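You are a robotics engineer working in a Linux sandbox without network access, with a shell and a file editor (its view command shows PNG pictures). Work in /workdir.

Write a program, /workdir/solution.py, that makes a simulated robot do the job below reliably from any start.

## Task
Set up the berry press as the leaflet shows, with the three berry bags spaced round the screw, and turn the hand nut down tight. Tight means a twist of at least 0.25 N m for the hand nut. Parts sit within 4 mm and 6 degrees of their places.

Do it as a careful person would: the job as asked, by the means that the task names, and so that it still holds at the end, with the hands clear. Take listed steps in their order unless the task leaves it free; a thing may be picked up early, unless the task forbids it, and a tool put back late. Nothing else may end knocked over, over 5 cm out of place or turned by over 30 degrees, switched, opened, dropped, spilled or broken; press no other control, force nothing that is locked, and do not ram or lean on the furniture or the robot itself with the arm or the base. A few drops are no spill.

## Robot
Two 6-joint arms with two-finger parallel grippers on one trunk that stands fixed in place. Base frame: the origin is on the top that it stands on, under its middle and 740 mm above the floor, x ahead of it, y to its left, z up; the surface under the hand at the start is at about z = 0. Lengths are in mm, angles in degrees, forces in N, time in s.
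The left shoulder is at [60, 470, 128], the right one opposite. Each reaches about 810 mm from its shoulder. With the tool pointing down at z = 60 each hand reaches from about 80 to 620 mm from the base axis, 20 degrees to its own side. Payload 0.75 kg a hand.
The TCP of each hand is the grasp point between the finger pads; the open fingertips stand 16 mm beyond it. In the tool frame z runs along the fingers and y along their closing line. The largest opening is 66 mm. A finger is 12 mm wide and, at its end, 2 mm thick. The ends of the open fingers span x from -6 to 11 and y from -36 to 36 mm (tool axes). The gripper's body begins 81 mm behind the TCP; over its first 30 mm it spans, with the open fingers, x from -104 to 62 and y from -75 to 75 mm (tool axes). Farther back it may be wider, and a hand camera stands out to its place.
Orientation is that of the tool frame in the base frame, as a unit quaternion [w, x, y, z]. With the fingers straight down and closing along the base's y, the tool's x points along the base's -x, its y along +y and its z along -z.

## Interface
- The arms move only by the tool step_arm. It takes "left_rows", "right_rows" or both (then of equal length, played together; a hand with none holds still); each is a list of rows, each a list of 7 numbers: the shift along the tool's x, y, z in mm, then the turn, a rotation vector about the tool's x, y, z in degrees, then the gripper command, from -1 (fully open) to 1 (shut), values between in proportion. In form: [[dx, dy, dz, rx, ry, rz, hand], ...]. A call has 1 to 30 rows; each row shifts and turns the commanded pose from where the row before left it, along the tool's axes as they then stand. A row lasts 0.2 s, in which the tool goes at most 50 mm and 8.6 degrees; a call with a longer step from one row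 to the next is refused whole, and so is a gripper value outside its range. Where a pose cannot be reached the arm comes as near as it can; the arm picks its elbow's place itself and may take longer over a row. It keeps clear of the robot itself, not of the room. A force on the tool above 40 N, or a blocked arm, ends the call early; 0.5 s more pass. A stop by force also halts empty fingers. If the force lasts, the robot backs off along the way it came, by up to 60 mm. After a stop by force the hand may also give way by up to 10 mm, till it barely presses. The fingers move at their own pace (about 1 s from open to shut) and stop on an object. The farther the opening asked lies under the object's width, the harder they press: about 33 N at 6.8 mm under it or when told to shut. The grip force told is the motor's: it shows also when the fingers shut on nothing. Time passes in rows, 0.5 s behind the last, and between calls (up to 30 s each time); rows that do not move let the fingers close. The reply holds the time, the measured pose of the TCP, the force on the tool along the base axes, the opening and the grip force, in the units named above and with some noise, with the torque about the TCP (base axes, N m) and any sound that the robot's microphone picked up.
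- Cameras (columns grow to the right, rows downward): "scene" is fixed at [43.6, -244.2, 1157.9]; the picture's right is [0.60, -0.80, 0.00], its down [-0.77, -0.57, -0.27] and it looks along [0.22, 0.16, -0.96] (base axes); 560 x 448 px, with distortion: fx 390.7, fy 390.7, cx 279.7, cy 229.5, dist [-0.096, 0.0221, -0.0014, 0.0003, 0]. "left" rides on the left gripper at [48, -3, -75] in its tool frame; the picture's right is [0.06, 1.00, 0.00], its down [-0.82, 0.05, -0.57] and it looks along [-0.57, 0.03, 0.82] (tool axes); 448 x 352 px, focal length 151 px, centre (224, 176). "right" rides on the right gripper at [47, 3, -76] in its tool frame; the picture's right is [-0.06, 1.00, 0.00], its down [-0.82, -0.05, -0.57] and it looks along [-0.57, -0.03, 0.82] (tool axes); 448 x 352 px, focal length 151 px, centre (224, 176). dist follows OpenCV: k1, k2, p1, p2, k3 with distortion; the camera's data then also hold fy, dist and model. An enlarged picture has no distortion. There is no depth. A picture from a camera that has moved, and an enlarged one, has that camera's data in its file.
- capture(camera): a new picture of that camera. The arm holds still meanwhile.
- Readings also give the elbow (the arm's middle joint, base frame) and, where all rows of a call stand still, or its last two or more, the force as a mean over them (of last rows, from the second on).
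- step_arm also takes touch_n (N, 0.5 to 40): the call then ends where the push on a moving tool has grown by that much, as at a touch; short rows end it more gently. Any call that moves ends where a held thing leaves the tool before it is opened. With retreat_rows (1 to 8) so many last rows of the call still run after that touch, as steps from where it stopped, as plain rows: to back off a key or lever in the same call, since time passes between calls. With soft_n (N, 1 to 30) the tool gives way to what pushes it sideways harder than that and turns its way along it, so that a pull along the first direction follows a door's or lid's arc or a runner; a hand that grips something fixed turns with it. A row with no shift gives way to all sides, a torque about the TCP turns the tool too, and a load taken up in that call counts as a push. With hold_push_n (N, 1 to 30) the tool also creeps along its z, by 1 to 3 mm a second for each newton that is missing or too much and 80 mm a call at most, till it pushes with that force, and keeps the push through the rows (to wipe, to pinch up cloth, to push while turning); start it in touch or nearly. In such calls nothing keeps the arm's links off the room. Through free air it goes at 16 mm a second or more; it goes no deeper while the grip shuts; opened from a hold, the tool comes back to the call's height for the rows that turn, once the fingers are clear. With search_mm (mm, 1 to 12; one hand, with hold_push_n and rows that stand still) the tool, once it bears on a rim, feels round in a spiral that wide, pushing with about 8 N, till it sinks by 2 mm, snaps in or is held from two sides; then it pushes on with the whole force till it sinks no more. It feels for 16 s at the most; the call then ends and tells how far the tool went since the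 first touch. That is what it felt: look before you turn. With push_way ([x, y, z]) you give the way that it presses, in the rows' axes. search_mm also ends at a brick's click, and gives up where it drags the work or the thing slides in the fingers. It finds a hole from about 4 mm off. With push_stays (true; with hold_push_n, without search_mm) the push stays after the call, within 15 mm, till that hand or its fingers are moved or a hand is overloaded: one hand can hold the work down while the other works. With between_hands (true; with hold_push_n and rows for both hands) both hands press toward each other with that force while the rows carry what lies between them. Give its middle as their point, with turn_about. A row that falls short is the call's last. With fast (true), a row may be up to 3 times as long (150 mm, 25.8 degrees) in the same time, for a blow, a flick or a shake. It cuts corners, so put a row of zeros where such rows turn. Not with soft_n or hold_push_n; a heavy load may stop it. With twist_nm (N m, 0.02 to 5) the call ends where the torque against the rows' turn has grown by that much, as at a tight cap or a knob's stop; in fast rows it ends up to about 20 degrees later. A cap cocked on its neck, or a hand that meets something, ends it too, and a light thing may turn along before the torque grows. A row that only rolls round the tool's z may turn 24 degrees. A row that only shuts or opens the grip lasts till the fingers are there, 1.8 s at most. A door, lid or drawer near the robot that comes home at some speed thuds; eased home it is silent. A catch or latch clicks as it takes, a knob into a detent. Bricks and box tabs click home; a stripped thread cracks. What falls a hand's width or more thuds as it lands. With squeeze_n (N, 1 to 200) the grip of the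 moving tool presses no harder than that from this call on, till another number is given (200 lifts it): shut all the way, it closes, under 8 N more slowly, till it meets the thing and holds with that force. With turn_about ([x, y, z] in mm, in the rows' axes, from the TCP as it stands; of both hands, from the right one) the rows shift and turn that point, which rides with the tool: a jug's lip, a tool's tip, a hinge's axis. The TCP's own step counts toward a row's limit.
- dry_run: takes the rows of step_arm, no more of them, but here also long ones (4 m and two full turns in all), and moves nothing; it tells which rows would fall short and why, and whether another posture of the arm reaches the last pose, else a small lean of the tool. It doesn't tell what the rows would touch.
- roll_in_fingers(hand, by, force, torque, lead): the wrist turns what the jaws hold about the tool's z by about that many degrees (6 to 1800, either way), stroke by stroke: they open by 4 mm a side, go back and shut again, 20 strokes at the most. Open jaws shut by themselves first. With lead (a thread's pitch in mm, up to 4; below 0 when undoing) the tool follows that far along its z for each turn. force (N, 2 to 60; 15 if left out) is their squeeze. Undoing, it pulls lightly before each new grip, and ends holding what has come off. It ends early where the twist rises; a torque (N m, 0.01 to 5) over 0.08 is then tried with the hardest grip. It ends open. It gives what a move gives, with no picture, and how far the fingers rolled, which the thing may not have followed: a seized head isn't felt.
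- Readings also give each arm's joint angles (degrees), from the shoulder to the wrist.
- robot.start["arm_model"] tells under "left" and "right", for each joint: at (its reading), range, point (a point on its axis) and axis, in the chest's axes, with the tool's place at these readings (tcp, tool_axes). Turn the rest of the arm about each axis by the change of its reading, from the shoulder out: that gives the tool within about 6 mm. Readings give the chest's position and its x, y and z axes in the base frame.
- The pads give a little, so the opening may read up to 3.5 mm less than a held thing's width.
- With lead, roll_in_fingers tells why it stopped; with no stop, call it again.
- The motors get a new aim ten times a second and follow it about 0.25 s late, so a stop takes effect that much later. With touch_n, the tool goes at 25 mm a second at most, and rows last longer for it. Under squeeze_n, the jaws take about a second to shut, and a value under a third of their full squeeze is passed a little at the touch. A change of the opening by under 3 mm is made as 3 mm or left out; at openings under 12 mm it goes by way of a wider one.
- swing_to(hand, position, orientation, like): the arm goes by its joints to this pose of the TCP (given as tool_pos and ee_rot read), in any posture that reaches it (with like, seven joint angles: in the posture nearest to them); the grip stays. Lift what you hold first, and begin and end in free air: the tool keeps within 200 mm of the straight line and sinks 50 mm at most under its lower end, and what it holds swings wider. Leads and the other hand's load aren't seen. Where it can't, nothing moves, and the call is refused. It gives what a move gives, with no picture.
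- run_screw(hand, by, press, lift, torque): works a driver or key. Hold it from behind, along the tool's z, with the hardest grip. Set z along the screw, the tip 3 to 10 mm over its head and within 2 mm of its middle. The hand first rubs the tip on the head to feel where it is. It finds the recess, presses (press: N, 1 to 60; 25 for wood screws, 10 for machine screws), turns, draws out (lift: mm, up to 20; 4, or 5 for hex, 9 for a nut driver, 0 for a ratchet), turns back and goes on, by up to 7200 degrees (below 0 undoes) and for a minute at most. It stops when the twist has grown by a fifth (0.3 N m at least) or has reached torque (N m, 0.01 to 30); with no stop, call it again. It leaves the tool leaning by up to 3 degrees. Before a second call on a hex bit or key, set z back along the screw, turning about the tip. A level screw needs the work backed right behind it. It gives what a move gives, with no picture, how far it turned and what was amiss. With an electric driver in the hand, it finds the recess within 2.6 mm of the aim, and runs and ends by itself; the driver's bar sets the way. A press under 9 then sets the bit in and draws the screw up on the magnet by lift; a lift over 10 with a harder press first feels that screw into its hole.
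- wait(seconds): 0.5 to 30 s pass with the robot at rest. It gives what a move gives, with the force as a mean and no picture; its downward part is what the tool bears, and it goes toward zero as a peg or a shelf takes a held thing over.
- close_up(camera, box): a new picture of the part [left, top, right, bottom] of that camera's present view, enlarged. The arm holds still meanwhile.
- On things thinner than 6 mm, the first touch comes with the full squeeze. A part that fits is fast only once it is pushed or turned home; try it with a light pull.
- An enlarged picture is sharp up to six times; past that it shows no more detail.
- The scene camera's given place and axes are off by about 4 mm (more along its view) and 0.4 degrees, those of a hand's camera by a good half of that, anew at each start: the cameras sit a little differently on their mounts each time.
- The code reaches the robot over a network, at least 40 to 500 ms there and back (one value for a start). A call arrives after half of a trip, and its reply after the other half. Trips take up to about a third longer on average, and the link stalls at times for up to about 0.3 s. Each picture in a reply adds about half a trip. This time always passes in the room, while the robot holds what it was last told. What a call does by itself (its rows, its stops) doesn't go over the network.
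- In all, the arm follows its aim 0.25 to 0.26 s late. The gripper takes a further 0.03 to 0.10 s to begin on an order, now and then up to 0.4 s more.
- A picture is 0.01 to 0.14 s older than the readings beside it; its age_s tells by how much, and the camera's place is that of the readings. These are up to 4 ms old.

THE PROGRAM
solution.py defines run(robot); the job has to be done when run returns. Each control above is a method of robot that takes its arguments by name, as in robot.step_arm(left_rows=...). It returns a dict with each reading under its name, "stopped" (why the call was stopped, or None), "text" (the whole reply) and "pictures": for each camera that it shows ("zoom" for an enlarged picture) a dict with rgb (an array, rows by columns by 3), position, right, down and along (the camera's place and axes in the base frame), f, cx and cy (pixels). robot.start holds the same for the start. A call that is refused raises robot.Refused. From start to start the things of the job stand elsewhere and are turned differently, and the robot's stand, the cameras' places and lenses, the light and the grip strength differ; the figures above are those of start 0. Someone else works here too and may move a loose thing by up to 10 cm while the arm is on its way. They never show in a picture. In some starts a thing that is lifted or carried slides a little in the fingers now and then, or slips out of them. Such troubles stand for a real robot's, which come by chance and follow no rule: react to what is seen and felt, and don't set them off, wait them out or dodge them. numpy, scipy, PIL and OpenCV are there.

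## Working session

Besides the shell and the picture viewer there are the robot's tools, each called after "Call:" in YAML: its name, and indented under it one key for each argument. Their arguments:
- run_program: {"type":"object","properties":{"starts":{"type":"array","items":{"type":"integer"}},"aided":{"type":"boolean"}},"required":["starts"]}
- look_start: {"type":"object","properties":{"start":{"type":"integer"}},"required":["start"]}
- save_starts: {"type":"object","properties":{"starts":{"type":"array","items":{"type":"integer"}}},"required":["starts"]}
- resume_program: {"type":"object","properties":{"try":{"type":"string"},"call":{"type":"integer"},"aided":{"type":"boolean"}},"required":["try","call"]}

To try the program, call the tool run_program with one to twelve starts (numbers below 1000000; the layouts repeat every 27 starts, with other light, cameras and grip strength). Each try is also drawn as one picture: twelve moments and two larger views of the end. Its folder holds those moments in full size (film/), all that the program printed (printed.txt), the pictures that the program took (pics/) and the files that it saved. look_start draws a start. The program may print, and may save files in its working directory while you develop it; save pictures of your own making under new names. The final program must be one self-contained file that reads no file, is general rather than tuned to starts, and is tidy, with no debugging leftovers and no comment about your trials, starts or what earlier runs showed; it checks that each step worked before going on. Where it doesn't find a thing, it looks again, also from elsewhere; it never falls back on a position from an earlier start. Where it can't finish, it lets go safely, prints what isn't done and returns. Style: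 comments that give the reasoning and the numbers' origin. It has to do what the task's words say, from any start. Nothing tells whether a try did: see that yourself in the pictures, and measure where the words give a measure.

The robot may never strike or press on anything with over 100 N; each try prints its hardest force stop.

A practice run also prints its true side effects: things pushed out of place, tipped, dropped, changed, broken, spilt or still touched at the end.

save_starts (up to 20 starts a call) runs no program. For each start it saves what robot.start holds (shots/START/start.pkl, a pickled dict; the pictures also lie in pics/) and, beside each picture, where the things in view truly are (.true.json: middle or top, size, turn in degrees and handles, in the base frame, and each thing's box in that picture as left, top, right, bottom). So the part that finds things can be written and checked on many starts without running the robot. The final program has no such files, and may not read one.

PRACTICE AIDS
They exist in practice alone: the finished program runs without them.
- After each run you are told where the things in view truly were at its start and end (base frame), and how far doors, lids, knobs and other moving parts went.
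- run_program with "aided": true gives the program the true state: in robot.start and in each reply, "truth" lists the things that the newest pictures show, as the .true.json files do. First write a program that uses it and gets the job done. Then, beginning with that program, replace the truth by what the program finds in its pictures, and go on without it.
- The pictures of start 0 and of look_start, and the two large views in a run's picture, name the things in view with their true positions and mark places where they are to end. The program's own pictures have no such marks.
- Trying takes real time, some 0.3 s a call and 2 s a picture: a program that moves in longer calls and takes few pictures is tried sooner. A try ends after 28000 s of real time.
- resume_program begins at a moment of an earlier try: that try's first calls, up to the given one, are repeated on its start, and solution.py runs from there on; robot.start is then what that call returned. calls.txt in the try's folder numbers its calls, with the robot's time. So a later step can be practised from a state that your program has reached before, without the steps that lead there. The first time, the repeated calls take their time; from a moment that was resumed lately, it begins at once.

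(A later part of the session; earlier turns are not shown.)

```bash
cd /workdir; cat src/i_job.py | head -420
```

```text
# ---------------------------------------------------------------- the job

STEPS = {'plate': 1, 'bag': 3, 'stave': 10, 'hoop': 1, 'ram': 1, 'nut': 1}      # in the leaflet's order
SQUEEZE = {'bag': 4}        # N; berries bruise from about 7 N on
PITCH = 2.0                 # of the screw
TIGHT = 0.42                # N m over the free nut's reading: 0.25 is asked, and the grip cams out near 0.9


def screwed(pose, angle):
    """The nut's pose when it has been turned down by an angle."""
    return pose @ rz(-angle) @ at(z=-PITCH * angle / 360)


class Job:
    def __init__(self, robot):
        self.robot, self.arms = robot, [Arm(robot, side) for side in ('left', 'right')]
        self.pan, self.fitted, self.loose, self.seats = None, [], [], {}
        self.working = None     # the one arm that isn't parked
        self.move = None        # its present or last move
        self.held = None        # the thing in its hand
        self.hold = None        # that thing's pose in the tool frame
        self.mishaps, self.tight = 0, False

    @property
    def things(self):
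        return [self.pan] + self.fitted + self.loose

    def use(self, arm):
        """One arm works at a time; the other is folded up over its base."""
        if self.working not in (None, arm):
            solids = solids_of(self.things) + walls(self.things) if self.loose else UNSURVEYED
            self.working.follow(Space(self.working, solids, self.working.gap).route(self.working.q, PARKED))
        self.working = arm

    def prepare(self):
        for arm in self.arms:
            arm.synchronise()
            arm.follow([PARKED])
        calibration = Calibration(self.arms)
        for arm in self.arms:
            self.use(arm)
            calibrate(calibration, arm)
        self.pan = Thing('pan', calibration.spout())
        log('rms', np.sqrt((calibration.misses() ** 2).mean(0)), calibration.values, to_step(self.pan.pose))  #DBG
        self.seats = {kind: seats(kind, self.pan.pose) for kind in STEPS}
        self.survey()
        checkpoint('00', self)  #DBG

    def survey(self):
        """Finds all that is not yet in the press. What is missing is sought again from other places."""
        wanted = {kind: count - sum(thing.kind == kind for thing in self.fitted) for kind, count in STEPS.items()}
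        wanted.update(rack=1, leaflet=1)
        views, visited, self.loose = [], [], []
        for shift in (0, None, 11, None, None):
            if shift is not None:
                for arm in sorted(self.arms, key=lambda arm: arm is not self.working):
                    self.use(arm)
                    views += tour(arm, shift - 4 * (self.mishaps % 3))
            found, doubts = identify(views, [self.pan] + self.fitted, wanted)
            log('survey', len(found), 'of', sum(wanted.values()), np.round(doubts).tolist())  #DBG
            fresh = 0
            for place in doubts:
                if fresh < 5 and all(norm(place - seen) > 45 for seen in visited):
                    self.use(min(self.arms, key=lambda arm: norm(place - arm.shoulder[:3, 3])))
                    views += closer_looks(self.working, place)
                    visited.append(place)
                    fresh += 1
            if not fresh and len(found) == sum(wanted.values()):
                break
        self.loose = found
        for view in views: keep('survey', view)  #DBG
        log('things', *['%s %s' % (thing.kind, thing.middle.round()) for thing in found])  #DBG

    # ------------------------------------------------------------ moving one part

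    def others(self, thing):
        return solids_of(other for other in self.things if other is not thing)

    def travel(self, tool):
        """Takes the working arm, and what it holds, round all else to a pose."""
        arm, load = self.working, ()
        if self.held:
            load = carry(self.hold, np.vstack([self.held.shape.edges[::4, :3], *(solid.corners[::3] for solid in self.held.shape.solids)]))
        space = space_among(arm, self.things, self.held, max(arm.gap, arm.opening), load)
        arm.follow(space.route(arm.q, inverse(arm.shoulder, tool)), 0.8 if self.held else 1.0)

    def rise(self, least, most):
        """Lifts the tool straight up, as far between these heights as the arm's reach allows."""
        arm = self.working
        space = space_among(arm, self.things, self.held, arm.gap)
        need, height = min(8, space.clearance(arm.q) - 1), least
        while height < most and space.free(inverse(arm.shoulder, at(z=height + 10) @ arm.pose), need):
            height += 10
        arm.line(at(z=height) @ arm.pose, pace=0.45)

    def find(self, thing, reach):
        """Looks at a thing at rest from where the hand is, and corrects its pose."""
        view = self.working.look_at(thing, reach)
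        sureness, pose = locate(thing, view, self.others(thing), reach)
        log('  found %.2f' % sureness, to_step(inv(thing.pose) @ pose), true_miss(thing.kind, pose)); keep('find', view, thing.kind, pose)  #DBG
        if sureness < 0.5:
            raise Trouble(f'the {thing.kind} is not seen where it should be')
        thing.put(pose)

    def reach_round(self, thing, grip):
        """Brings the open fingers down round a thing, after a look from just above it."""
        arm = self.working
        arm.opening = grip.opening
        self.travel(at(z=HOVER) @ thing.pose @ grip.pose)
        self.find(thing, 14)
        tool = thing.pose @ grip.pose
        arm.line(at(z=HOVER - 10) @ tool, at(z=12) @ tool, pace=0.45)
        arm.come_down(tool, PAD, 2.0)

    def holds(self, grip):
        """The pads give, so the opening reads up to 3.5 mm under the width; on nothing it reads 0."""
        return max(grip.width - 5, 1.5) < self.working.gap < grip.width + 3

    def shut(self, thing, grip):
        arm = self.working
        arm.set_opening(0, SQUEEZE.get(thing.kind, 200))
        log('  gap', arm.gap, arm.reply[arm.side + '_finger_force'], arm.miss(thing.pose @ grip.pose, PAD))  #DBG
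        if not self.holds(grip):
            raise Trouble(f'the fingers shut to {arm.gap:.0f} mm on the {thing.kind}')
        self.hold = inv(grip.pose)

    def take(self, move):
        self.use(move.arm)
        self.move = move
        move.thing.put(move.start)
        self.reach_round(move.thing, move.grip)
        self.shut(move.thing, move.grip)
        self.held = move.thing
        if move.thing in self.fitted:
            self.fitted.remove(move.thing)
            self.loose.append(move.thing)
        self.rise(HOVER - 10, 125)

    def actual_grip(self):
        """The grip as the part now sits in the fingers."""
        grip = copy.copy(self.move.grip)
        grip.pose, grip.room = inv(self.hold), grip.room - 1.5
        return grip

    def look_at_load(self):
        """Sees how the part sits in the fingers, and that the hand can still bring it home like that."""
        arm, thing, move = self.working, self.held, self.move
        if not self.holds(move.grip):
            raise Trouble(f'the {thing.kind} is no longer in the fingers')
        thing.put(arm.pose @ self.hold)
        view = arm.look_at(thing, 14)
        thing.put(view.tool @ self.hold)
        sureness, pose = locate_held(thing, view, view.tool @ at(*PAD))
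        log('  in hand %.2f' % sureness, to_step(inv(view.tool @ at(*PAD)) @ pose @ inv(self.hold) @ at(*PAD)), true_miss(thing.kind, pose)); keep('hand', view, thing.kind, pose, self.hold)  #DBG
        if sureness < 0.45:
            raise Trouble(f'the {thing.kind} is not seen well in the fingers')
        self.hold = inv(view.tool) @ pose
        thing.put(pose)
        if norm(to_step(self.hold @ move.grip.pose)) > 8:
            space = space_among(arm, self.things, thing, move.grip.release)
            if strain(space, [shift @ move.end @ inv(self.hold) for shift in move.seat.shifts], move.grip.room - 1.5) == np.inf:
                raise Trouble(f'the {thing.kind} has slid too far in the fingers')

    def look_at_pan(self, point):
        """How the pan is shifted against what the readings say, seen from here."""
        view = self.working.look(point, 75)
        pose, share, count = fit(SHAPES['pan'], self.pan.pose, [view], [2, 2, 2, 0.3, 0.3, 0.3], (3, 2, 1, 0.8), self.others(self.pan), at(*point))
        shift = pose @ inv(self.pan.pose)
        log('  pan %.2f %d' % (share, count), to_step(at(*-point) @ shift @ at(*point))[:3])  #DBG
        return shift if share > 0.55 and count > 30 else np.eye(4)

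    def enter(self, seat, end):
        """Gets the held part's foot into its socket or onto the screw. The chamfers are too blunt to guide
        it and dragging would swing it in the fingers, so it is lifted and tried again along a spiral."""
        arm, mouth = self.working, at(z=seat.depth) @ end
        for count in range(12):
            aside = carry(rz(137.5 * count), [0.7 * np.sqrt(count), 0, 0])
            arm.dip(at(*aside) @ mouth @ inv(self.hold), self.hold[:3, 3], 8)
            log('  entry', arm.miss(mouth @ inv(self.hold), self.hold[:3, 3]))  #DBG
            if arm.miss(mouth @ inv(self.hold), self.hold[:3, 3])[2] < -min(4, seat.depth / 2):
                return
            arm.line(at(z=18) @ mouth @ inv(self.hold), pace=0.25)
            self.look_at_load()
        raise Trouble(f'the {seat.kind} does not go into its place')

    def put(self, seat, end):
        arm, thing = self.working, self.held
        self.travel(seat.ways[0] @ end @ inv(self.hold))
        self.look_at_load()
        arm.line(*(way @ end @ inv(self.hold) for way in seat.ways), pace=0.4)
        self.look_at_load()
        if seat.in_press:
            end = self.look_at_pan(carry(end, [0, 0, min(seat.depth, 20)])) @ end
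        if seat.depth:
            self.enter(seat, end)
        else:
            arm.come_down(at(z=6) @ end @ inv(self.hold), self.hold[:3, 3], 1.5)
        arm.line(at(z=-2) @ end @ inv(self.hold), pace=0.2)
        log('  seated', arm.miss(end @ inv(self.hold), self.hold[:3, 3]))  #DBG
        if seat.in_press and seat.kind == 'nut':      # a first stroke, so that it holds on the thread
            self.stroke(at(z=-2) @ end, 90)
            end = screwed(end, 90)
        arm.set_opening(self.move.grip.release)
        self.held = None
        thing.put(end)
        self.rise(HOVER, HOVER)
        self.find(thing, 10)
        if seat.in_press and norm(thing.pose[:3, 3] - end[:3, 3]) < 3.6:
            self.loose.remove(thing)
            self.fitted.append(thing)
            thing.put(end)
        elif seat.in_press:
            self.note(f'the {thing.kind} is off its place and will be set anew')

    # ------------------------------------------------------------ the nut

    def stroke(self, pose, angle, pace=0.75, **options):
        """Takes the hand round the screw, as the nut would go from this pose."""
        arm = self.working
        arm.follow([inverse(arm.shoulder, screwed(pose, part) @ inv(self.hold)) for part in np.linspace(0, angle, 10)[1:]], pace, **options)

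    def wrench(self, pose, idle):
        """Turns on in steps of 2 degrees, about 0.06 N m each, reading the twist at rest. Returns the most that it reached."""
        arm, most = self.working, 0.0
        pose = pose @ rz(bearing((inv(pose) @ arm.pose @ self.hold)[:, 0]))
        for count in range(10):
            self.stroke(screwed(pose, 2 * count + 1), 1, 0.3)
            most = max(most, arm.twist - idle)
            log('    wrench %.2f' % (arm.twist - idle), arm.gap)  #DBG
            if most > TIGHT or arm.twist - idle < most - 0.1:       # tight, or the fingers begin to slip
                break
        return most

    def tighten(self):
        """Quarter turns by the wings' tips. A look before each one gives their place and the nut's progress."""
        move, arm, ram = self.move, self.move.arm, self.fitted[-2]
        nut, idle = move.thing, [0.12]      # N m that the joints' friction shows in a free stroke

        def next_wings():
            """The nut on the screw's axis, by the pair of wings that leaves the longest stroke; and that stroke."""
            ahead = wrap(bearing((inv(move.end) @ nut.pose)[:, 0]) + 37, 90) - 37
            nut.put(at(z=nut.pose[2, 3] - move.end[2, 3]) @ move.end @ rz(ahead))
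            return at(z=2) @ nut.pose, 90 + ahead       # the hand sags by about 2 mm in a stroke

        self.use(arm)
        next_wings()
        self.reach_round(nut, move.grip)
        for _ in range(45):     # 13 mm of thread take 26 strokes
            pose, angle = next_wings()
            self.shut(nut, move.grip)
            try:
                self.stroke(pose, angle, twist_nm=0.3)
                idle.append(arm.twist)
                twist = 0.0
            except Trouble as trouble:
                log('  stop', trouble)  #DBG
                twist = self.wrench(pose, np.median(idle))
            arm.set_opening(OPEN)
            if twist > 0.75 * TIGHT:
                self.rise(HOVER, HOVER)
                if nut.pose[2, 3] > ram.pose[2, 3] + RAM_TOP + 2.5:
                    raise Trouble('the nut binds above the ram')
                self.tight = True
                return
            turned = -bearing((inv(pose) @ arm.pose @ self.hold)[:, 0])
            back = 90 if turned > 82 else 0
            self.stroke(screwed(pose, turned), -back, 1.0)
            nut.put(screwed(nut.pose, turned) @ rz(back))
            self.find(nut, 6)
        raise Trouble('the nut does not come down tight')

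    # ------------------------------------------------------------ the steps, and what goes wrong in them

    def note(self, mishap):
        print(f'Mishap: {mishap}.')
        log('MISHAP', mishap)  #DBG
        self.mishaps += 1

    def missing(self, kind):
        taken = [thing.seat for thing in self.fitted]
        return [seat for seat in self.seats[kind] if seat not in taken]

    def advance(self, kind):
        """Makes one move toward filling the seats of this kind."""
        move = Planner(self.arms, self.things).choose([thing for thing in self.loose if thing.kind == kind],
                                                      [thing for thing in self.fitted if thing.passing], self.missing(kind))
        if not move:
            raise Trouble(f'no {kind} is found that an arm can bring to its place')
        log('MOVE', kind, move.thing.middle.round(), move.arm.side, move.grip.name, self.seats[kind].index(move.seat) if move.seat.in_press else move.end[:3, 3], '%.1f' % move.cost, move.passing)  #DBG
        self.take(move)
        move.thing.seat, move.thing.passing = move.seat, move.passing
        self.put(move.seat, move.end)
        checkpoint('%02d' % len(self.fitted), self)  #DBG

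    def let_go(self):
        """Frees the hand and parks the arm. What it still holds is first stood on the table."""
        arm, thing = self.working, self.held
        if thing and self.holds(self.move.grip):
            try:
                self.rise(max(30, self.move.seat.ways[0][2, 3] + self.move.end[2, 3] - (arm.pose @ self.hold)[2, 3]), 0)
                planner = Planner([arm], self.things)
                for spot in planner.spots(thing):
                    cost, end = planner.putting(arm, self.actual_grip(), spot, thing)
                    if cost < np.inf:
                        self.travel(spot.ways[0] @ end @ inv(self.hold))
                        arm.line(end @ inv(self.hold), pace=0.15)
                        thing.put(end)
                        break
            except Trouble as trouble:
                self.note(trouble)
        self.held = None
        if self.move and arm is self.move.arm:
            arm.set_opening(max(arm.opening, min(arm.gap + 10, OPEN)))
            self.rise(HOVER if arm.pose[2, 3] < 200 else 0, 100)
        arm.synchronise()
        self.use(None)

    def work(self):
        self.prepare()
        self.carry_on()

    def carry_on(self):
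        while not self.tight:
            try:
                kind = next((kind for kind in STEPS if self.missing(kind)), None)
                self.advance(kind) if kind else self.tighten()
            except Trouble as trouble:
                self.note(trouble)
                self.let_go()
                if kind:
                    self.survey()
            if self.mishaps > 10:
                raise Trouble('too much has gone wrong')


def run(robot):
    robot = _ROBOT[0] = _Counting(robot)  #DBG
    job = Job(robot)
    try:
        job.work()
    except (Trouble, robot.Refused) as trouble:
        left = [kind for kind, count in STEPS.items() if sum(thing.kind == kind for thing in job.fitted) < count]
        print(f"Not done: {', '.join(left + ['tightening the nut'])}. Reason: {trouble}.")
        log('GAVE UP', trouble)  #DBG
    if job.working:
        job.let_go()
    robot.capture(camera='scene'); log('END', job.tight, job.mishaps)  #DBG
```

```bash
cd /workdir; cat src/e_world.py src/h_plan.py
```

```text
# ---------------------------------------------------------------- keeping clear

def octagon(width, top):
    return carry(rz(22.5), np.vstack([ring(width / 2 / np.cos(22.5 * DEG), z, 8) for z in (0, top)]))


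# The camera post between the arms, and each arm's base plate, column, shoulder and wiring box.
POST = [Solid(octagon(110, 110)), Solid(np.vstack([box((-45, 30), (-30, 30), (100,)), box((-150, 30), (-30, 30), (900,))]))]
BASES = [Solid(corners + [*shoulder[:2, 3], 0]) for shoulder in SHOULDER.values()
         for corners in (octagon(203, 7), octagon(134, 82), octagon(116, 150), box((-200, -60), (-65, 65), (0, 70)))]


def walls(things=()):
    """The room's walls may begin just behind the table, and 140 mm beyond its sides."""
    sides = [max([640] + [sign * thing.middle[1] + 160 for thing in things]) for sign in (-1, 1)]
    return [Solid(box(xs, ys, (0, 900))) for xs, ys in (((755, 900), (-900, 900)), ((-300, 900), (-sides[0], -1000)),
                                                       ((-300, 900), (sides[1], 1000)))]


def parked_arm(side):
    x, y = SHOULDER[side][:2, 3]
    return Solid(box((x - 250, x + 170), (y - 90, y + 90), (240, 560)))


class Space:
    """The room that one arm has, with its fingers at some opening and perhaps a load (points in
    the tool frame) between them."""

    def __init__(self, arm, solids, gap=OPEN, load=()):
        self.shoulder, self.solids = arm.shoulder, list(solids) + POST + BASES + [parked_arm(OTHER[arm.side])]
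        self.balls = np.vstack([gripper_balls(gap), np.c_[np.reshape(load, (-1, 3)), np.zeros(len(load))]])
        self.middles = np.array([solid.middle for solid in self.solids])
        self.radii = np.array([solid.radius for solid in self.solids])

    def clearance(self, q, enough=40.0):
        """The least distance from the table and the solids, up to `enough`."""
        elbow, wrist, tool = links(self.shoulder, q)
        forearm = elbow[:3, 3] + (wrist - elbow)[:3, 3] * np.linspace(0, 1, 7)[:, None]
        points = np.vstack([carry(tool, self.balls[:, :3]), forearm])
        radii = np.r_[self.balls[:, 3], np.full(7, 42.0)]
        least = min(enough, (points[:, 2] - radii).min())
        apart = np.sqrt(((points ** 2).sum(1)[:, None] - 2 * points @ self.middles.T + (self.middles ** 2).sum(1)).clip(min=0))
        apart -= radii[:, None] + self.radii
        for k in np.flatnonzero(apart.min(0) < least):
            near = apart[:, k] < least
            if near.any():
                least = min(least, np.maximum(self.solids[k].distance(points[near]) - radii[near], apart[near, k]).min())
        return least

    def free(self, q, margin):
        return allowed(q) and self.clearance(q, margin) >= margin

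    def way_out(self, q, margin):
        """Postures that lift the tool straight up out of a tight place, as far as that gains room."""
        way, tool, room, useful = [q], forward(self.shoulder, q), self.clearance(q, margin), 1
        while room < margin - 1 and len(way) < 12:
            q = inverse(self.shoulder, at(z=12 * len(way)) @ tool)
            new = self.clearance(q, margin)
            if not allowed(q) or abs(q - way[-1]).max() > 15 or new < room - 1.5:
                break
            way.append(q)
            if new > room + 1:
                room, useful = new, len(way)
        return way[:useful]

    def route(self, start, goal):
        """Joint angles that lead from start to goal, with as wide a margin as can be had."""
        for margin in (28, 18, 10):
            out, back = self.way_out(start, margin), self.way_out(goal, margin)
            between = self.connect(out[-1], back[-1], margin)
            if between is not None:
                return out[1:] + between + back[::-1]
        raise Trouble('no free way for the arm')

    def connect(self, start, goal, margin):
        """The postures between start and goal: none, those of a lifted arm, or those of two random
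        trees that grow till they meet. Near either end, the room that there is there will do."""
        ends = [(forward(self.shoulder, q)[:3, 3], min(margin, self.clearance(q) - 3)) for q in (start, goal)]
        chance, sweep = np.random.default_rng(0), np.array([1, 1, 1, 0.5, 0.5, 0.25])

        def passable(a, b):
            count = int(abs((b - a) * sweep).max() / 1.5) + 1
            for q in a + (b - a) * chance.permutation(np.arange(1, count + 1) / count)[:, None]:
                place = forward(self.shoulder, q)[:3, 3]
                need = min(margin, *(room + 0.25 * norm(place - end) for end, room in ends))
                if self.clearance(q, need) < need or not (allowed(q) or abs(q - start).max() < 8):
                    return False
            return True

        def lifted(q, by):
            return np.r_[q[0], max(q[1] - by, min(q[1], -45)), q[2:]]

        detours = [[]] + [[lifted((start + goal) / 2, by)] for by in (8, 16)]
        detours += [[lifted(start, a), lifted(goal, b)] for a, b in sorted(itertools.product((0, 8, 18, 35), repeat=2), key=sum)[1:]]
        for detour in detours:
            path = [start, *detour, goal]
            if all(passable(a, b) for a, b in zip(path, path[1:])):
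                return detour
        trees = [[start]], [[goal]]     # each node is kept as the whole way to it
        for k in range(1500):
            own, other = trees[k % 2], trees[1 - k % 2]
            target = chance.uniform(np.minimum(start, goal) - 50, np.maximum(start, goal) + 50)
            way = min(own, key=lambda way: norm((way[-1] - target) * sweep))
            node = way[-1] + (target - way[-1]) * min(1, chance.uniform(4, 30) / norm((target - way[-1]) * sweep))
            if passable(way[-1], node):
                own.append(way + [node])
                back = min(other, key=lambda way: norm((way[-1] - node) * sweep))
                if passable(node, back[-1]):
                    path = (own[-1] + back[::-1])[::1 - 2 * (k % 2)]
                    for i in range(len(path)):      # cut the corners that can be cut
                        while i + 2 < len(path) and passable(path[i], path[i + 2]):
                            del path[i + 1]
                    return path[1:-1]
        return None


# ---------------------------------------------------------------- grips and places

PAD = np.array([3, 0, 9.0])     # the middle of the fingertips' faces, in the tool frame
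HOVER = 55                      # so far above a grip the fingertips clear the part, and the camera sees it


class Grip:
    """A way to hold a part: the tool's pose in the part's frame. With no tilt the fingers point down
    the part's z; with a tilt they lean toward `azimuth`, and above 0 the camera is then underneath."""

    def __init__(self, point, azimuth, tilt, width, cost=0.0, room=2.0):
        self.pose = at(*point) @ rz(azimuth) @ ry(180 - tilt) @ at(*-PAD)
        self.width, self.cost, self.room = width, cost + abs(tilt) / 10 + (tilt < 0), room
        self.opening, self.release = min(width + 17, OPEN), np.clip(width + 10, 13, OPEN)
        self.name = (np.round(point).tolist(), azimuth, tilt)  #DBG


STEEP, FLAT = (0, 10, 20, 30, -10, -20, -30), (45, 60, 75, 90, -45, -60, -75, -90)
GRIPS = {
    # Tilted, so that the screw comes up through the hub beside the gripper's body.
    'plate': [Grip((0, 0, 13.5), 0, tilt, 25, abs(tilt - 42) / 8) for tilt in (35, 42, 50, 57)],
    'bag': [Grip((0, 0, 31), 0, tilt, 43) for tilt in STEEP + (45, -45)] + [Grip((0, 0, 26), 0, tilt, 43) for tilt in (60, 90)],
    # By the wide faces, high enough to keep the inner finger above the bags. One that lies flat shows
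    # only its narrow faces, and the fingertips must stay off the table. Lower down where the top is hemmed in.
    'stave': [Grip((0, 0, 79), 90, tilt, 14) for tilt in STEEP]
             + [Grip((0, 0, z), 90, tilt, 14, cost) for tilt in FLAT for z, cost in ((79, 0), (52, 4))]
             + [Grip((-4.5 * np.sign(tilt), 0, z), 0, tilt, 33, cost) for tilt in FLAT for z, cost in ((72, 1), (50, 5))],
    # By the wall, where the inner finger comes between two tenons; best with a lug on the camera's side.
    'hoop': [Grip(carry(rz(angle), [74.1, 0, 11.5]), angle + side, tilt, 4.2, 2 * (angle * side < 0), -0.5)
             for angle in (-72, -36, 36, 72) for side in (-90, 90) for tilt in (0, 10, 20, -10, -20)],
    'ram': [Grip((0, 0, 46), 0, tilt, 38) for tilt in STEEP + (40, 50)],
    'nut': [Grip((0, 0, 17), 0, tilt, 58) for tilt in (0, 7, 14, 21, 28, 40)]}
# The turns about its z that leave a part the same.
TWINS = {'plate': turns(360, 15), 'bag': turns(360, 15), 'stave': turns(360, 180), 'hoop': turns(360, 180),
         'ram': turns(360, 15), 'nut': turns(360, 90)}


class Seat:
    """Where a part is to go: its pose, how far it slides in after the first touch, and the points
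    (in its own axes) that it passes on the way there. From the last of them the camera looks."""

    def __init__(self, kind, pose, depth=0.0, ways=((0, 0, 30),), in_press=True):
        self.kind, self.pose, self.depth, self.in_press = kind, pose, depth, in_press
        self.ways = [at(*pose[:3, :3] @ way) for way in ways]
        self.twins = turns(360, 15) if kind == 'nut' or not in_press else TWINS[kind]
        # All the shifts from the seat that the hand has to reach; the nut's include its strokes.
        self.shifts = self.ways + [at(z=z) for z in np.linspace(max(ways[-1][2], HOVER), 0, 4)]
        if kind == 'nut' and in_press:
            self.shifts += [pose @ at(z=-14) @ rz(angle) @ inv(pose) for angle in (0, -35, -70, -105)]
            self.shifts.append(at(z=HOVER + 14) @ self.shifts[-1])


def seats(kind, pan):
    """The places that the leaflet shows. Bags and staves come in from outside, so the arm need not reach
    over their neighbours. A bag's middle is 35.5 mm out: 1 mm off the plate's hub, 3 mm off the staves."""
    if kind == 'bag':
        return [Seat(kind, pan @ rz(120 * k) @ at(35.5, 0, PAN_TOP + PLATE_TOP), 0, [(25, 0, 60), (4, 0, 22)]) for k in range(3)]
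    if kind == 'stave':
        return [Seat(kind, pan @ rz(36 * k) @ at(SOCKET_RADIUS, 0, SOCKET_FLOOR), PAN_TOP - SOCKET_FLOOR, [(28, 0, 55), (0, 0, 32)])
                for k in range(10)]
    if kind == 'hoop':
        return [Seat(kind, pan @ at(z=SOCKET_FLOOR + STAVE_SHOULDER) @ rz(90), STAVE_TOP - STAVE_SHOULDER, [(0, 0, 70), (0, 0, 34)])]
    z = {'plate': PAN_TOP, 'ram': PAN_TOP + PLATE_TOP + BAG_TOP, 'nut': SCREW_TOP - 2.6}[kind]     # the nut: on the screw's tip
    return [Seat(kind, pan @ at(z=z), SCREW_TOP - z, [(0, 0, SCREW_TOP - z + 22)])]


def space_among(arm, things, but=None, gap=OPEN, load=()):
    return Space(arm, solids_of(thing for thing in things if thing is not but) + walls(things), gap, load)


def strain(space, tools, least):
    """What it costs to pass these tool poses: infinite if one is out of reach or nearly touches
    something, and more the tighter it gets or the nearer the arm comes to being stretched."""
    postures = []
    for tool in tools:
        postures.append(inverse(space.shoulder, tool))
        if not allowed(postures[-1]) or abs(postures[-1] - postures[-2:][0]).max() > 55:
            return np.inf
    room = 12.0
    for q in postures:
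        room = space.clearance(q, room)
        if room < least:
            return np.inf
    postures = np.array(postures)
    margin = np.minimum(postures - LOWEST, HIGHEST - postures).min(0)
    return ((12 - room) / 4) ** 2 + (((20 - margin).clip(min=0) / 12) ** 2).sum() + abs(postures[:, 5]).max() / 300


class Move:
    """One arm takes a thing, with one grip, to a seat. `start` and `end` are the thing's poses."""

    def __init__(self, cost, arm, thing, grip, start, seat, end):
        self.cost, self.arm, self.thing, self.grip = cost, arm, thing, grip
        self.start, self.seat, self.end = start, seat, end
        self.passing = False        # whether the thing is to go on from that seat


class Planner:
    """Finds the easiest moves while nothing on the table changes."""

    def __init__(self, arms, things):
        self.arms, self.things, self.memory = arms, things, {}

    def _easiest(self, arm, grip, where, but, gap, poses, shifts):
        if (arm, grip, where) not in self.memory:
            if (arm, but, gap) not in self.memory:
                self.memory[arm, but, gap] = space_among(arm, self.things, but, gap)
            costs = [strain(self.memory[arm, but, gap], [shift @ pose @ grip.pose for shift in shifts], grip.room) for pose in poses]
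            self.memory[arm, grip, where] = min(costs), poses[np.argmin(costs)]
        return self.memory[arm, grip, where]

    def taking(self, arm, grip, thing, but=None):
        return self._easiest(arm, grip, thing, but or thing, grip.opening, [thing.pose @ twin for twin in TWINS[thing.kind]],
                             [at(z=z) for z in (HOVER, 0, 18, 36)])

    def putting(self, arm, grip, seat, but):
        return self._easiest(arm, grip, seat, None if seat.in_press else but, grip.release,
                             [seat.pose @ twin for twin in seat.twins], seat.shifts)

    def direct(self, things, seats, but=None):
        """The easiest move of one of the things to one of the seats, or None."""
        best = None
        for grip in sorted(GRIPS[seats[0].kind], key=lambda grip: grip.cost):
            for arm, thing in itertools.product(self.arms, things):
                if best and grip.cost > best.cost:
                    return best
                first, start = self.taking(arm, grip, thing, but)
                for seat in seats if first < np.inf else ():
                    second, end = self.putting(arm, grip, seat, but or thing)
                    if grip.cost + first + second < (best.cost if best else np.inf):
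                        best = Move(grip.cost + first + second, arm, thing, grip, start, seat, end)
        return best

    def spots(self, thing):
        """Free places on the table, the roomiest in the arms' common reach first."""
        grid = np.mgrid[130:500:30, -420:421:30, 20:21].reshape(3, -1).T
        solids = solids_of(other for other in self.things if other is not thing) + POST + BASES
        room = np.min([solid.distance(grid) for solid in solids], 0) - norm(np.vstack([s.corners[:, :2] for s in thing.shape.solids]), axis=1).max()
        reach = np.max([norm(grid[:, :2] - arm.shoulder[:2, 3], axis=1) for arm in self.arms], 0)
        order = np.argsort(reach.clip(min=480) - 2 * room.clip(max=60))
        return [Seat(thing.kind, at(*grid[k, :2]), in_press=False) for k in order if room[k] > 18]

    def relay(self, things, seats, stops):
        """The first of two moves, by way of one of the stops, for the other arm or another grip to go on from."""
        best = None
        for stop in stops:
            first = self.direct(things, [stop])
            second = first and self.direct([Thing(stop.kind, first.end)], seats, first.thing)
            if second and (not best or first.cost + second.cost < best.cost):
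                best, first.cost, first.passing = first, first.cost + second.cost, True
        return best

    def choose(self, things, passing, seats):
        """The next move for a step. Fallen staves go first, as they need much room beside their
        socket; then the hardest seat is served, while its neighbours are still empty."""
        things = [thing for thing in things if possible(Thing(thing.kind, at(z=8) @ thing.pose), set(self.things) - {thing})]
        fallen = [thing for thing in things if lean(thing.pose) > 5]
        moves = [self.direct(things, [seat]) for seat in seats]
        hard, easy = ([seat for seat, move in zip(seats, moves) if (move is None) == none] for none in (True, False))
        move = hard and self.direct(passing, hard)
        move = move or (fallen and self.direct(fallen, seats))
        if not move and hard and easy and seats[0].kind == 'stave':
            move = self.relay(things, hard, easy)
        if not move and hard and things:
            move = self.relay(things, hard, self.spots(things[0])[:12])
        return move or max((move for move in moves if move), key=lambda move: move.cost, default=None)
```

```bash
cd /workdir; cat src/f_calib.py src/g_survey.py
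```

```text
# ---------------------------------------------------------------- calibration

# Until the table has been surveyed, the arms stay above the screw and before the leaflet.
UNSURVEYED = [Solid(box((-100, 130), (-700, 700), (0, 112))), Solid(box((130, 800), (-700, 700), (0, 175))),
              Solid(box((560, 800), (-400, 620), (0, 290)))] + walls()
PLATFORM = at(z=PAN_TOP)


# Shoulder, elbow and wrist angles from which a hand's camera overlooks the table from about 400 mm
# up: near its own base, farther out, and farther out with the camera turned to look back.
OVERLOOKS = {'near': (-20, 86, 0, 117, 0), 'far': (-14, 88, 0, 88, 0), 'back': (12, 56, 0, 110, 160)}


def overlook(side, kind, inward):
    """Such a posture, swung by `inward` degrees from straight ahead toward the other arm."""
    return np.r_[inward if side == 'right' else -inward, OVERLOOKS[kind]].astype(float)


def sighting(arm, point, distance, azimuth, tilt, roll, off_axis):
    """The tool pose that has a point in view `off_axis` degrees from the fingers' direction. Up to
    25 degrees the view is free; beyond that it is the wedge between the fingers."""
    ahead = arm.mount[:3, 3] + distance * np.array([-np.sin(off_axis * DEG), 0, np.cos(off_axis * DEG)])
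    return at(*point) @ rz(azimuth) @ ry(180 - tilt) @ rz(roll) @ at(*-ahead)


class Calibration:
    """The readings are off by degrees, but nearly all of that is a fixed offset in each joint, in the
    camera's mount and in the arm's base. The pan's sockets make a good target: each picture of them tells where
    the camera truly is, and from many the offsets and the pan's own place follow together."""

    def __init__(self, arms):
        self.arms, self.sightings, self.pan = list(arms), [], None
        self.red_spouts = np.zeros((2, 10))
        joints, mount, shoulder = [0.5, 1, 1, 3, 3, 3], [2.5] * 3 + [0.3] * 3, [4, 4, 1.5, 0.4, 0.4]
        self.spread = np.r_[(joints + mount + shoulder) * len(self.arms), 200, 200, 90]
        self.values = np.zeros(len(self.spread))

    def add(self, arm, view, pan_pose):
        if self.pan is None:
            self.pan = self.first = at(*pan_pose[:2, 3]) @ rz(bearing(pan_pose[:, 0]))
        pan_pose = pan_pose @ rz(36 * round(wrap(bearing(self.pan[:, 0]) - bearing(pan_pose[:, 0])) / 36))
        self.sightings.append((arm, view.reading, inv(view.pose) @ pan_pose @ PLATFORM))
        red = redness(view.smooth())
        for k in range(10):
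            points = carry(pan_pose @ rz(36 * k), box((110, 118), (-6, 0, 6), (35,)))
            u, v = view.project(points[view.shows(points)]).round().astype(int).T
            self.red_spouts[:, k] += red[v, u].sum(), len(u)
        self.solve()

    def spout(self):
        """The pan's pose with x along the spout: the one place beside the rim that is red from all sides."""
        return self.pan @ rz(36 * np.argmax(self.red_spouts[0] / (self.red_spouts[1] + 6)))

    def _adopt(self, values):
        for arm, own in zip(self.arms, values[:-3].reshape(len(self.arms), -1)):
            arm.offset, arm.mount = own[:6], arm.told_mount @ from_step(own[6:12])
            arm.shoulder = SHOULDER[arm.side] @ from_step(np.r_[own[12:], 0])
        self.pan = self.first @ at(*values[-3:-1]) @ rz(values[-1])

    def misses(self):
        back = inv(self.pan @ PLATFORM)
        return np.array([to_step(back @ forward(arm.shoulder, reading + arm.offset) @ arm.mount @ seen)
                         for arm, reading, seen in self.sightings])

    def solve(self):
        def residuals(values):
            self._adopt(values)
            misses = (self.misses() / [0.4, 0.4, 0.7, 0.2, 0.2, 0.15]).ravel()     # what a good fit leaves
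            return np.r_[misses / (1 + (misses / 3) ** 2) ** 0.25, values / self.spread]
        self.values = least_squares(residuals, self.values, x_scale=self.spread.clip(max=10), max_nfev=25, ftol=1e-4).x
        self._adopt(self.values)


def match_pan(view, guess, reach, yaws=(0,), depths=(0,)):
    """The pan's pose in one picture and the share of its edge points met. It is tried from several
    yaws and distances and, as the sockets alone tell little about a tilt, from several tilts."""
    away = unit(guess[:3, 3] - view.pose[:3, 3])
    guesses = [at(*away * depth) @ guess @ rz(yaw) for yaw in yaws for depth in depths]
    best = guess, 0.0
    for _ in range(3):
        for pose in slide(SHAPES['pan'], guesses, view, reach)[:3]:
            for reaches in ((5, 3, 3), (2, 1.5, 1, 1)):
                pose, share, count = fit(SHAPES['pan'], pose, [view], [15] * 3 + [4] * 3, reaches)
            if count > 120 and share > best[1]:
                best = pose, share
            if best[1] > 0.85:
                return best
        tilts = itertools.product(np.arange(-7.5, 8, 2.5), repeat=2)
        guesses, reach = [best[0] @ PLATFORM @ rx(a) @ ry(b) @ inv(PLATFORM) for a, b in tilts], 12
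    return best


def sighting_postures(arm, middle, count):
    """Random postures clear of the table in which the camera looks steeply down on a place."""
    space, found = Space(arm, UNSURVEYED), []
    towards = bearing(middle - arm.shoulder[:3, 3])
    choices = np.random.default_rng(1).uniform([210, -90, -15, -165], [360, 90, 60, 165], (count, 4))
    for distance, azimuth, tilt, roll in choices:
        pose = sighting(arm, [*middle[:2], 60], distance, towards + azimuth, tilt, roll, 22)
        q, steepness = inverse(arm.shoulder, pose), unit(carry(pose, arm.mount[:3, 3]) - middle)[2]
        if steepness > 0.75 and q[4] > 25 and space.free(q, 35):
            found.append((steepness, q))
    return found


def find_pan(arm):
    """The largest red patch on the table is the pan. Its sockets give the yaw but for tenths of a turn."""
    for kind, inward in (('far', 57), ('far', 42), ('back', 70)):
        arm.follow(Space(arm, UNSURVEYED).route(arm.q, overlook(arm.side, kind, inward)))
        wide = arm.look_box([0, 0, *arm.wide['rgb'].shape[1::-1]])
        table = np.mgrid[100:560:4, -320:320:4, 30:31].reshape(3, 115, 160).transpose(1, 2, 0)
        red = cv2.GaussianBlur(wide.sample(redness(wide.smooth()), table), (0, 0), 15)
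        middle = table[np.unravel_index(red.argmax(), red.shape)]
        postures = sighting_postures(arm, middle, 300) if red.max() > 0.3 else []
        if not postures:
            continue
        above = max(postures, key=lambda pair: pair[0] - abs(pair[1] - arm.q).max() / 600)[1]
        arm.follow(Space(arm, UNSURVEYED).route(arm.q, above))
        view = arm.look(middle, 165)
        pose, share = match_pan(view, at(*middle[:2]), 65, range(0, 36, 6), (0, -14, 14, -28, 28))
        log('first', arm.side, middle, red.max(), above, 'share %.2f' % share, to_step(pose)); keep('first', view, pose)  #DBG
        if share > 0.7:
            return view, pose
    raise Trouble('the pan was not found')


def calibration_postures(arm, pan, count):
    """Postures that show the pan and differ as much as they can in every joint."""
    found = np.array([q for _, q in sighting_postures(arm, pan[:3, 3], 1500)])
    chosen = [arm.q]
    for _ in range(count):
        apart = norm((found[:, None] - chosen) / (found.std(0) + 5), axis=2).min(1)
        chosen.append(found[apart.argmax()])
    return sorted(chosen[1:], key=lambda q: q[5] * np.sign(-arm.q[5]))


def calibrate(calibration, arm):
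    calibration.add(arm, *find_pan(arm))
    good = 0
    for q in calibration_postures(arm, calibration.pan, 10):
        try:
            path = Space(arm, UNSURVEYED).route(arm.q, q)
        except Trouble:
            continue
        arm.follow(path)
        view = arm.look(carry(calibration.pan, [0, 0, 60]), 125 if good > 1 else 145)
        pose, share = match_pan(view, calibration.pan, 12) if good > 2 else match_pan(view, calibration.pan, 45, (0, -4, 4), (0, -12, 12))
        log('cal', arm.side, q, 'share %.2f' % share, to_step(inv(calibration.pan) @ pose)); keep('cal', view, pose)  #DBG
        if share > 0.7:
            calibration.add(arm, view, pose)
            good += 1
    if good < 5:
        raise Trouble(f'the {arm.side} camera saw the pan too seldom to calibrate its arm')


# ---------------------------------------------------------------- finding the parts

def features(view, solids):
    """Per pixel: what an edge there would mean if it were level (cos and sin of twice its bearing)
    or upright, how pink and how grey it is, and last how much the pixel counts."""
    image = view.smooth()
    gx, gy = (cv2.Sobel(image, -1, *order) / 8 for order in ((1, 0), (0, 1)))
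    power = (gx * gx + gy * gy).sum(2)
    angle = np.arctan2(2 * (gx * gy).sum(2), (gx * gx - gy * gy).sum(2)) / 2
    u, v = np.meshgrid(*((np.arange(size) - centre) / view.f for size, centre in zip(view.size, view.centre)))
    rays = unit(np.dstack([u, v, np.ones_like(u)]) @ view.pose[:3, :3].T)
    # An edge in the picture stands for a plane through the camera; these are the planes' normals.
    x, y, z = np.moveaxis(unit(np.dstack([np.cos(angle), np.sin(angle), -u * np.cos(angle) - v * np.sin(angle)]) @ view.pose[:3, :3].T), 2, 0)
    edges = np.dstack([(y * y - x * x) / (1 - z * z), -2 * x * y / (1 - z * z), 1 - 2 * z * z / (1.001 - rays[..., 2] ** 2)])
    edges = np.float32(edges * (power / (power + 3.0 ** 2))[..., None])
    edges = cv2.GaussianBlur(edges, (0, 0), 1.2) - cv2.blur(edges, (21, 21))
    pink, grey = pinkness(image), greyness(image)
    coarse = rays[2::4, 2::4]
    table = view.pose[:3, 3] + coarse * view.pose[2, 3] / (-coarse[..., 2:]).clip(min=0.05)
    seen = view.shows(table.reshape(-1, 3), others=solids).reshape(table.shape[:2])
    weight = cv2.resize(cv2.erode(np.float32(seen), np.ones((3, 3))), view.size) * (-rays[..., 2] - 0.3).clip(0, 0.5) * 2
    return np.float32(np.dstack([edges, pink, grey, np.ones_like(pink)]) * weight[..., None])


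class Volume:
    """The features of many pictures, laid onto level planes over the table and averaged. A real edge
    falls on the same cell from all sides, so even a stave of the table's own colour stands out."""
    LEVELS = np.array([1, 8, 15, 23, 33, 45, 56, 67, 78, 90, 102, 108])
    CELL, CORNER, CELLS, RIM = 2, np.array([-130, -700]), (480, 700), 120

    def __init__(self, views, solids):
        sums = np.zeros((len(self.LEVELS), *self.CELLS, 6), np.float32)
        for view in views:
            layers = features(view, solids)
            lens = np.array([[view.f, 0, view.centre[0]], [0, view.f, view.centre[1]], [0, 0, 1]]) @ inv(view.pose)[:3]
            for total, z in zip(sums, self.LEVELS):
                cells = np.array([[0, self.CELL, self.CORNER[0]], [self.CELL, 0, self.CORNER[1]], [0, 0, z], [0, 0, 1]])
                total += cv2.warpPerspective(layers, lens @ cells, self.CELLS[::-1], flags=cv2.INTER_LINEAR | cv2.WARP_INVERSE_MAP)
        self.layers = np.pad(np.moveaxis(sums[..., :5] / (sums[..., 5:] + 1.5), 3, 1), [(0, 0)] * 2 + [(self.RIM, self.RIM)] * 2)

    def match(self, shape, pose):
        """How well a part in this attitude fits, for every place on the table."""
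        edges = shape.edges[::len(shape.edges) // 130 + 1]
        x, y, z = (edges[:, 3:] @ pose[:3, :3].T).T
        marks = [(point, layer, weight / len(edges)) for layer, weights in enumerate((x * x - y * y, 2 * x * y, z * z))
                 for point, weight in zip(edges[:, :3], weights) if abs(weight) > 0.3]
        score = np.zeros(self.CELLS, np.float32)
        for point, layer, weight in marks + [(tint[:3], int(tint[3]), tint[4]) for tint in shape.tints]:
            point = carry(pose, point)
            i, j = (point[:2] / self.CELL).round().astype(int) + self.RIM
            cells = self.layers[abs(self.LEVELS - point[2]).argmin(), layer, i:i + self.CELLS[0], j:j + self.CELLS[1]]
            cv2.scaleAdd(cells, weight, score, score)
        return score

    def peaks(self, kind, attitudes, count, others):
        """The likeliest poses that other things leave room for, with their scores."""
        best, which = np.zeros(self.CELLS, np.float32), np.zeros(self.CELLS, int)
        for k, attitude in enumerate(attitudes):
            score = self.match(SHAPES[kind], attitude)
            which[score > best] = k
            best = np.maximum(best, score)
        cells = np.argwhere((best == cv2.dilate(best, np.ones((9, 9)))) & (best > 0))
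        peaks = ((best[i, j], at(*self.CORNER + [i * self.CELL, j * self.CELL]) @ attitudes[which[i, j]])
                 for i, j in cells[np.argsort(-best[tuple(cells.T)])[:100]])
        return list(itertools.islice((peak for peak in peaks if possible(Thing(kind, peak[1]), others)), count))


def turns(period, step, attitude=np.eye(4)):
    return [rz(yaw) @ attitude for yaw in np.arange(-period / 2, period / 2, step)]


# Big and plain things first: what has been found is no longer mistaken for something else.
ATTITUDES = {'leaflet': turns(50, 2.5), 'rack': turns(180, 4), 'plate': turns(1, 1), 'ram': turns(1, 1),
             'hoop': turns(180, 6), 'nut': turns(90, 7.5), 'bag': turns(1, 1), 'stave': turns(180, 10)}
# A stave may also lie flat, on edge, or with its tenon up on another one; a bag on its side.
FALLEN = {'stave': [turns(360, 7.5, at(z=z) @ tip @ at(z=-54))
                    for z, tip in ((7, ry(90)), (16.5, rx(90)), (18, ry(77)), (25, ry(69)))],
          'bag': [turns(180, 30, at(z=21.8) @ ry(90) @ at(z=-25))]}
ON_TABLE, ANYHOW = [6, 6, 1, 0.2, 0.2, 6], [6, 6, 4, 6, 6, 6]
TABLE = Solid(box((-110, 770), (-590, 690), (-50, 300)))
SURE, DOUBTFUL = 0.62, 0.36     # real parts meet 0.7 to 0.95 of their edge points, the wood's grain 0.2 to 0.45


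def solids_of(things):
    return [solid for thing in things for solid in thing.solids]


def possible(thing, others):
    """Whether a thing could be there: on the table, and not in the room that another takes up."""
    for other in others:
        for a, b in ((thing, other), (other, thing)) if norm(thing.middle - other.middle) < 300 else ():
            points = carry(a.pose, a.shape.edges[:, :3])
            if np.any([solid.distance(points) < -2 for solid in b.solids], 0).mean() > 0.03:
                return False
    return TABLE.distance(thing.pose[:3, 3]) < 0 and all(solid.distance(thing.middle) > 0 for solid in POST + BASES)


def weigh(kind, score, pose, views, others):
    """Fits a guess in the pictures that show it best. Returns how sure it is, and the thing."""
    shape, solids = SHAPES[kind], solids_of(others) + POST + BASES
    if not possible(Thing(kind, pose), others):
        return 0.0, None
    middle = carry(pose, shape.middle)
    near = sorted((view for view in views if view.shows(middle[None])[0]), key=lambda view: norm(view.pose[:3, 3] - middle))[:9]
    near.sort(key=lambda view: -len(view.outline(shape, pose, solids)[0]) * view.f / norm(view.pose[:3, 3] - middle))
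    if kind == 'hoop':
        pose = turn_to_lugs(pose, near, solids, 90)
    pose, share, _ = fit(shape, pose, near[:5], ON_TABLE if lean(pose) < 5 else ANYHOW, (4, 3, 2, 1.5), solids, at(*middle))
    # The lumpy bags and the leaflet are told by their colour: they score over 1.1, all else under 0.9.
    # The black nut and the shiny hoop show fewer of their edges than the wooden parts do.
    sureness = {'bag': 0.6 * score, 'leaflet': 0.65 * score, 'nut': share + 0.1, 'hoop': share + 0.05}
    return sureness.get(kind, share), Thing(kind, pose)


def identify(views, known, wanted):
    """Finds so many things of each kind. Also returns the places that need a closer look."""
    found, doubts = [], []
    for fallen in (False, True):
        if len(found) == sum(wanted.values()):
            break
        # The leaflet isn't masked, as it stands behind the others.
        volume = Volume(views, solids_of(thing for thing in known + found if thing.kind != 'leaflet') + POST + BASES)
        for kind in ATTITUDES:
            missing = wanted[kind] - sum(thing.kind == kind for thing in found)
            if not missing:
                continue
            peaks = [peak for attitudes in [ATTITUDES[kind]] + FALLEN.get(kind, []) * fallen
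                     for peak in volume.peaks(kind, attitudes, missing + (4 if kind == 'stave' else 1), known + found)]
            queue = [(weigh(kind, *peak, views, known + found)[0], peak) for peak in peaks]
            while missing and queue:
                # Each find may hide or explain the next, so the best is weighed again in its turn.
                queue.sort(key=lambda entry: entry[0])
                before, peak = queue.pop()
                sureness, thing = weigh(kind, *peak, views, known + found)
                if queue and sureness < min(before, queue[-1][0]) - 0.02:
                    queue.append((sureness, peak))
                elif sureness > SURE:
                    found.append(thing)
                    missing -= 1
                    if lean(thing.pose) > 5 or sureness < 0.68:
                        doubts.append((1, thing.middle))
                    log('  found', kind, '%.2f %.2f' % (peak[0], sureness), thing.middle, 'lean %.0f' % lean(thing.pose)) if lean(thing.pose) > 5 or sureness < 0.7 else 0  #DBG
                elif sureness > DOUBTFUL and fallen:
                    doubts.append((sureness, thing.middle))
    return found, [place for _, place in sorted(doubts, key=lambda doubt: -doubt[0])]


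TOUR = [('back', 75), ('back', 20), ('back', -10), ('far', 5), ('far', 35), ('far', 60),
        ('near', 95), ('near', 70), ('near', 45), ('near', 22), ('near', 2), ('near', -17)]
TILES = [[x, y, x + 190, y + 149] for x, y in ((38, 0), (220, 0), (129, 95))]      # beside and between the fingers


def tour(arm, shift=0):
    """Pictures of this arm's half of the table from all round."""
    views = []
    for kind, inward in TOUR:
        arm.follow(Space(arm, UNSURVEYED).route(arm.q, overlook(arm.side, kind, inward + shift)))
        views += [arm.look_box(tile) for tile in TILES]
    return views


def closer_looks(arm, point):
    """Up to three pictures of a place, from near by and from different sides."""
    postures, views = [q for _, q in sighting_postures(arm, point, 400)], []
    sides = np.array([unit(carry(forward(arm.shoulder, q), arm.mount[:3, 3]) - point) for q in postures])
    merit = np.array([-abs(q - arm.q).max() / 1000 for q in postures])
    apart = np.full(len(postures), 0.6)
    for _ in range(min(3, len(postures))):
        best = (merit + apart).argmax()
        apart = np.minimum(apart, norm(sides - sides[best], axis=1))
        arm.follow(Space(arm, UNSURVEYED).route(arm.q, postures[best]))
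        views.append(arm.look(point, 110))
    return views
```

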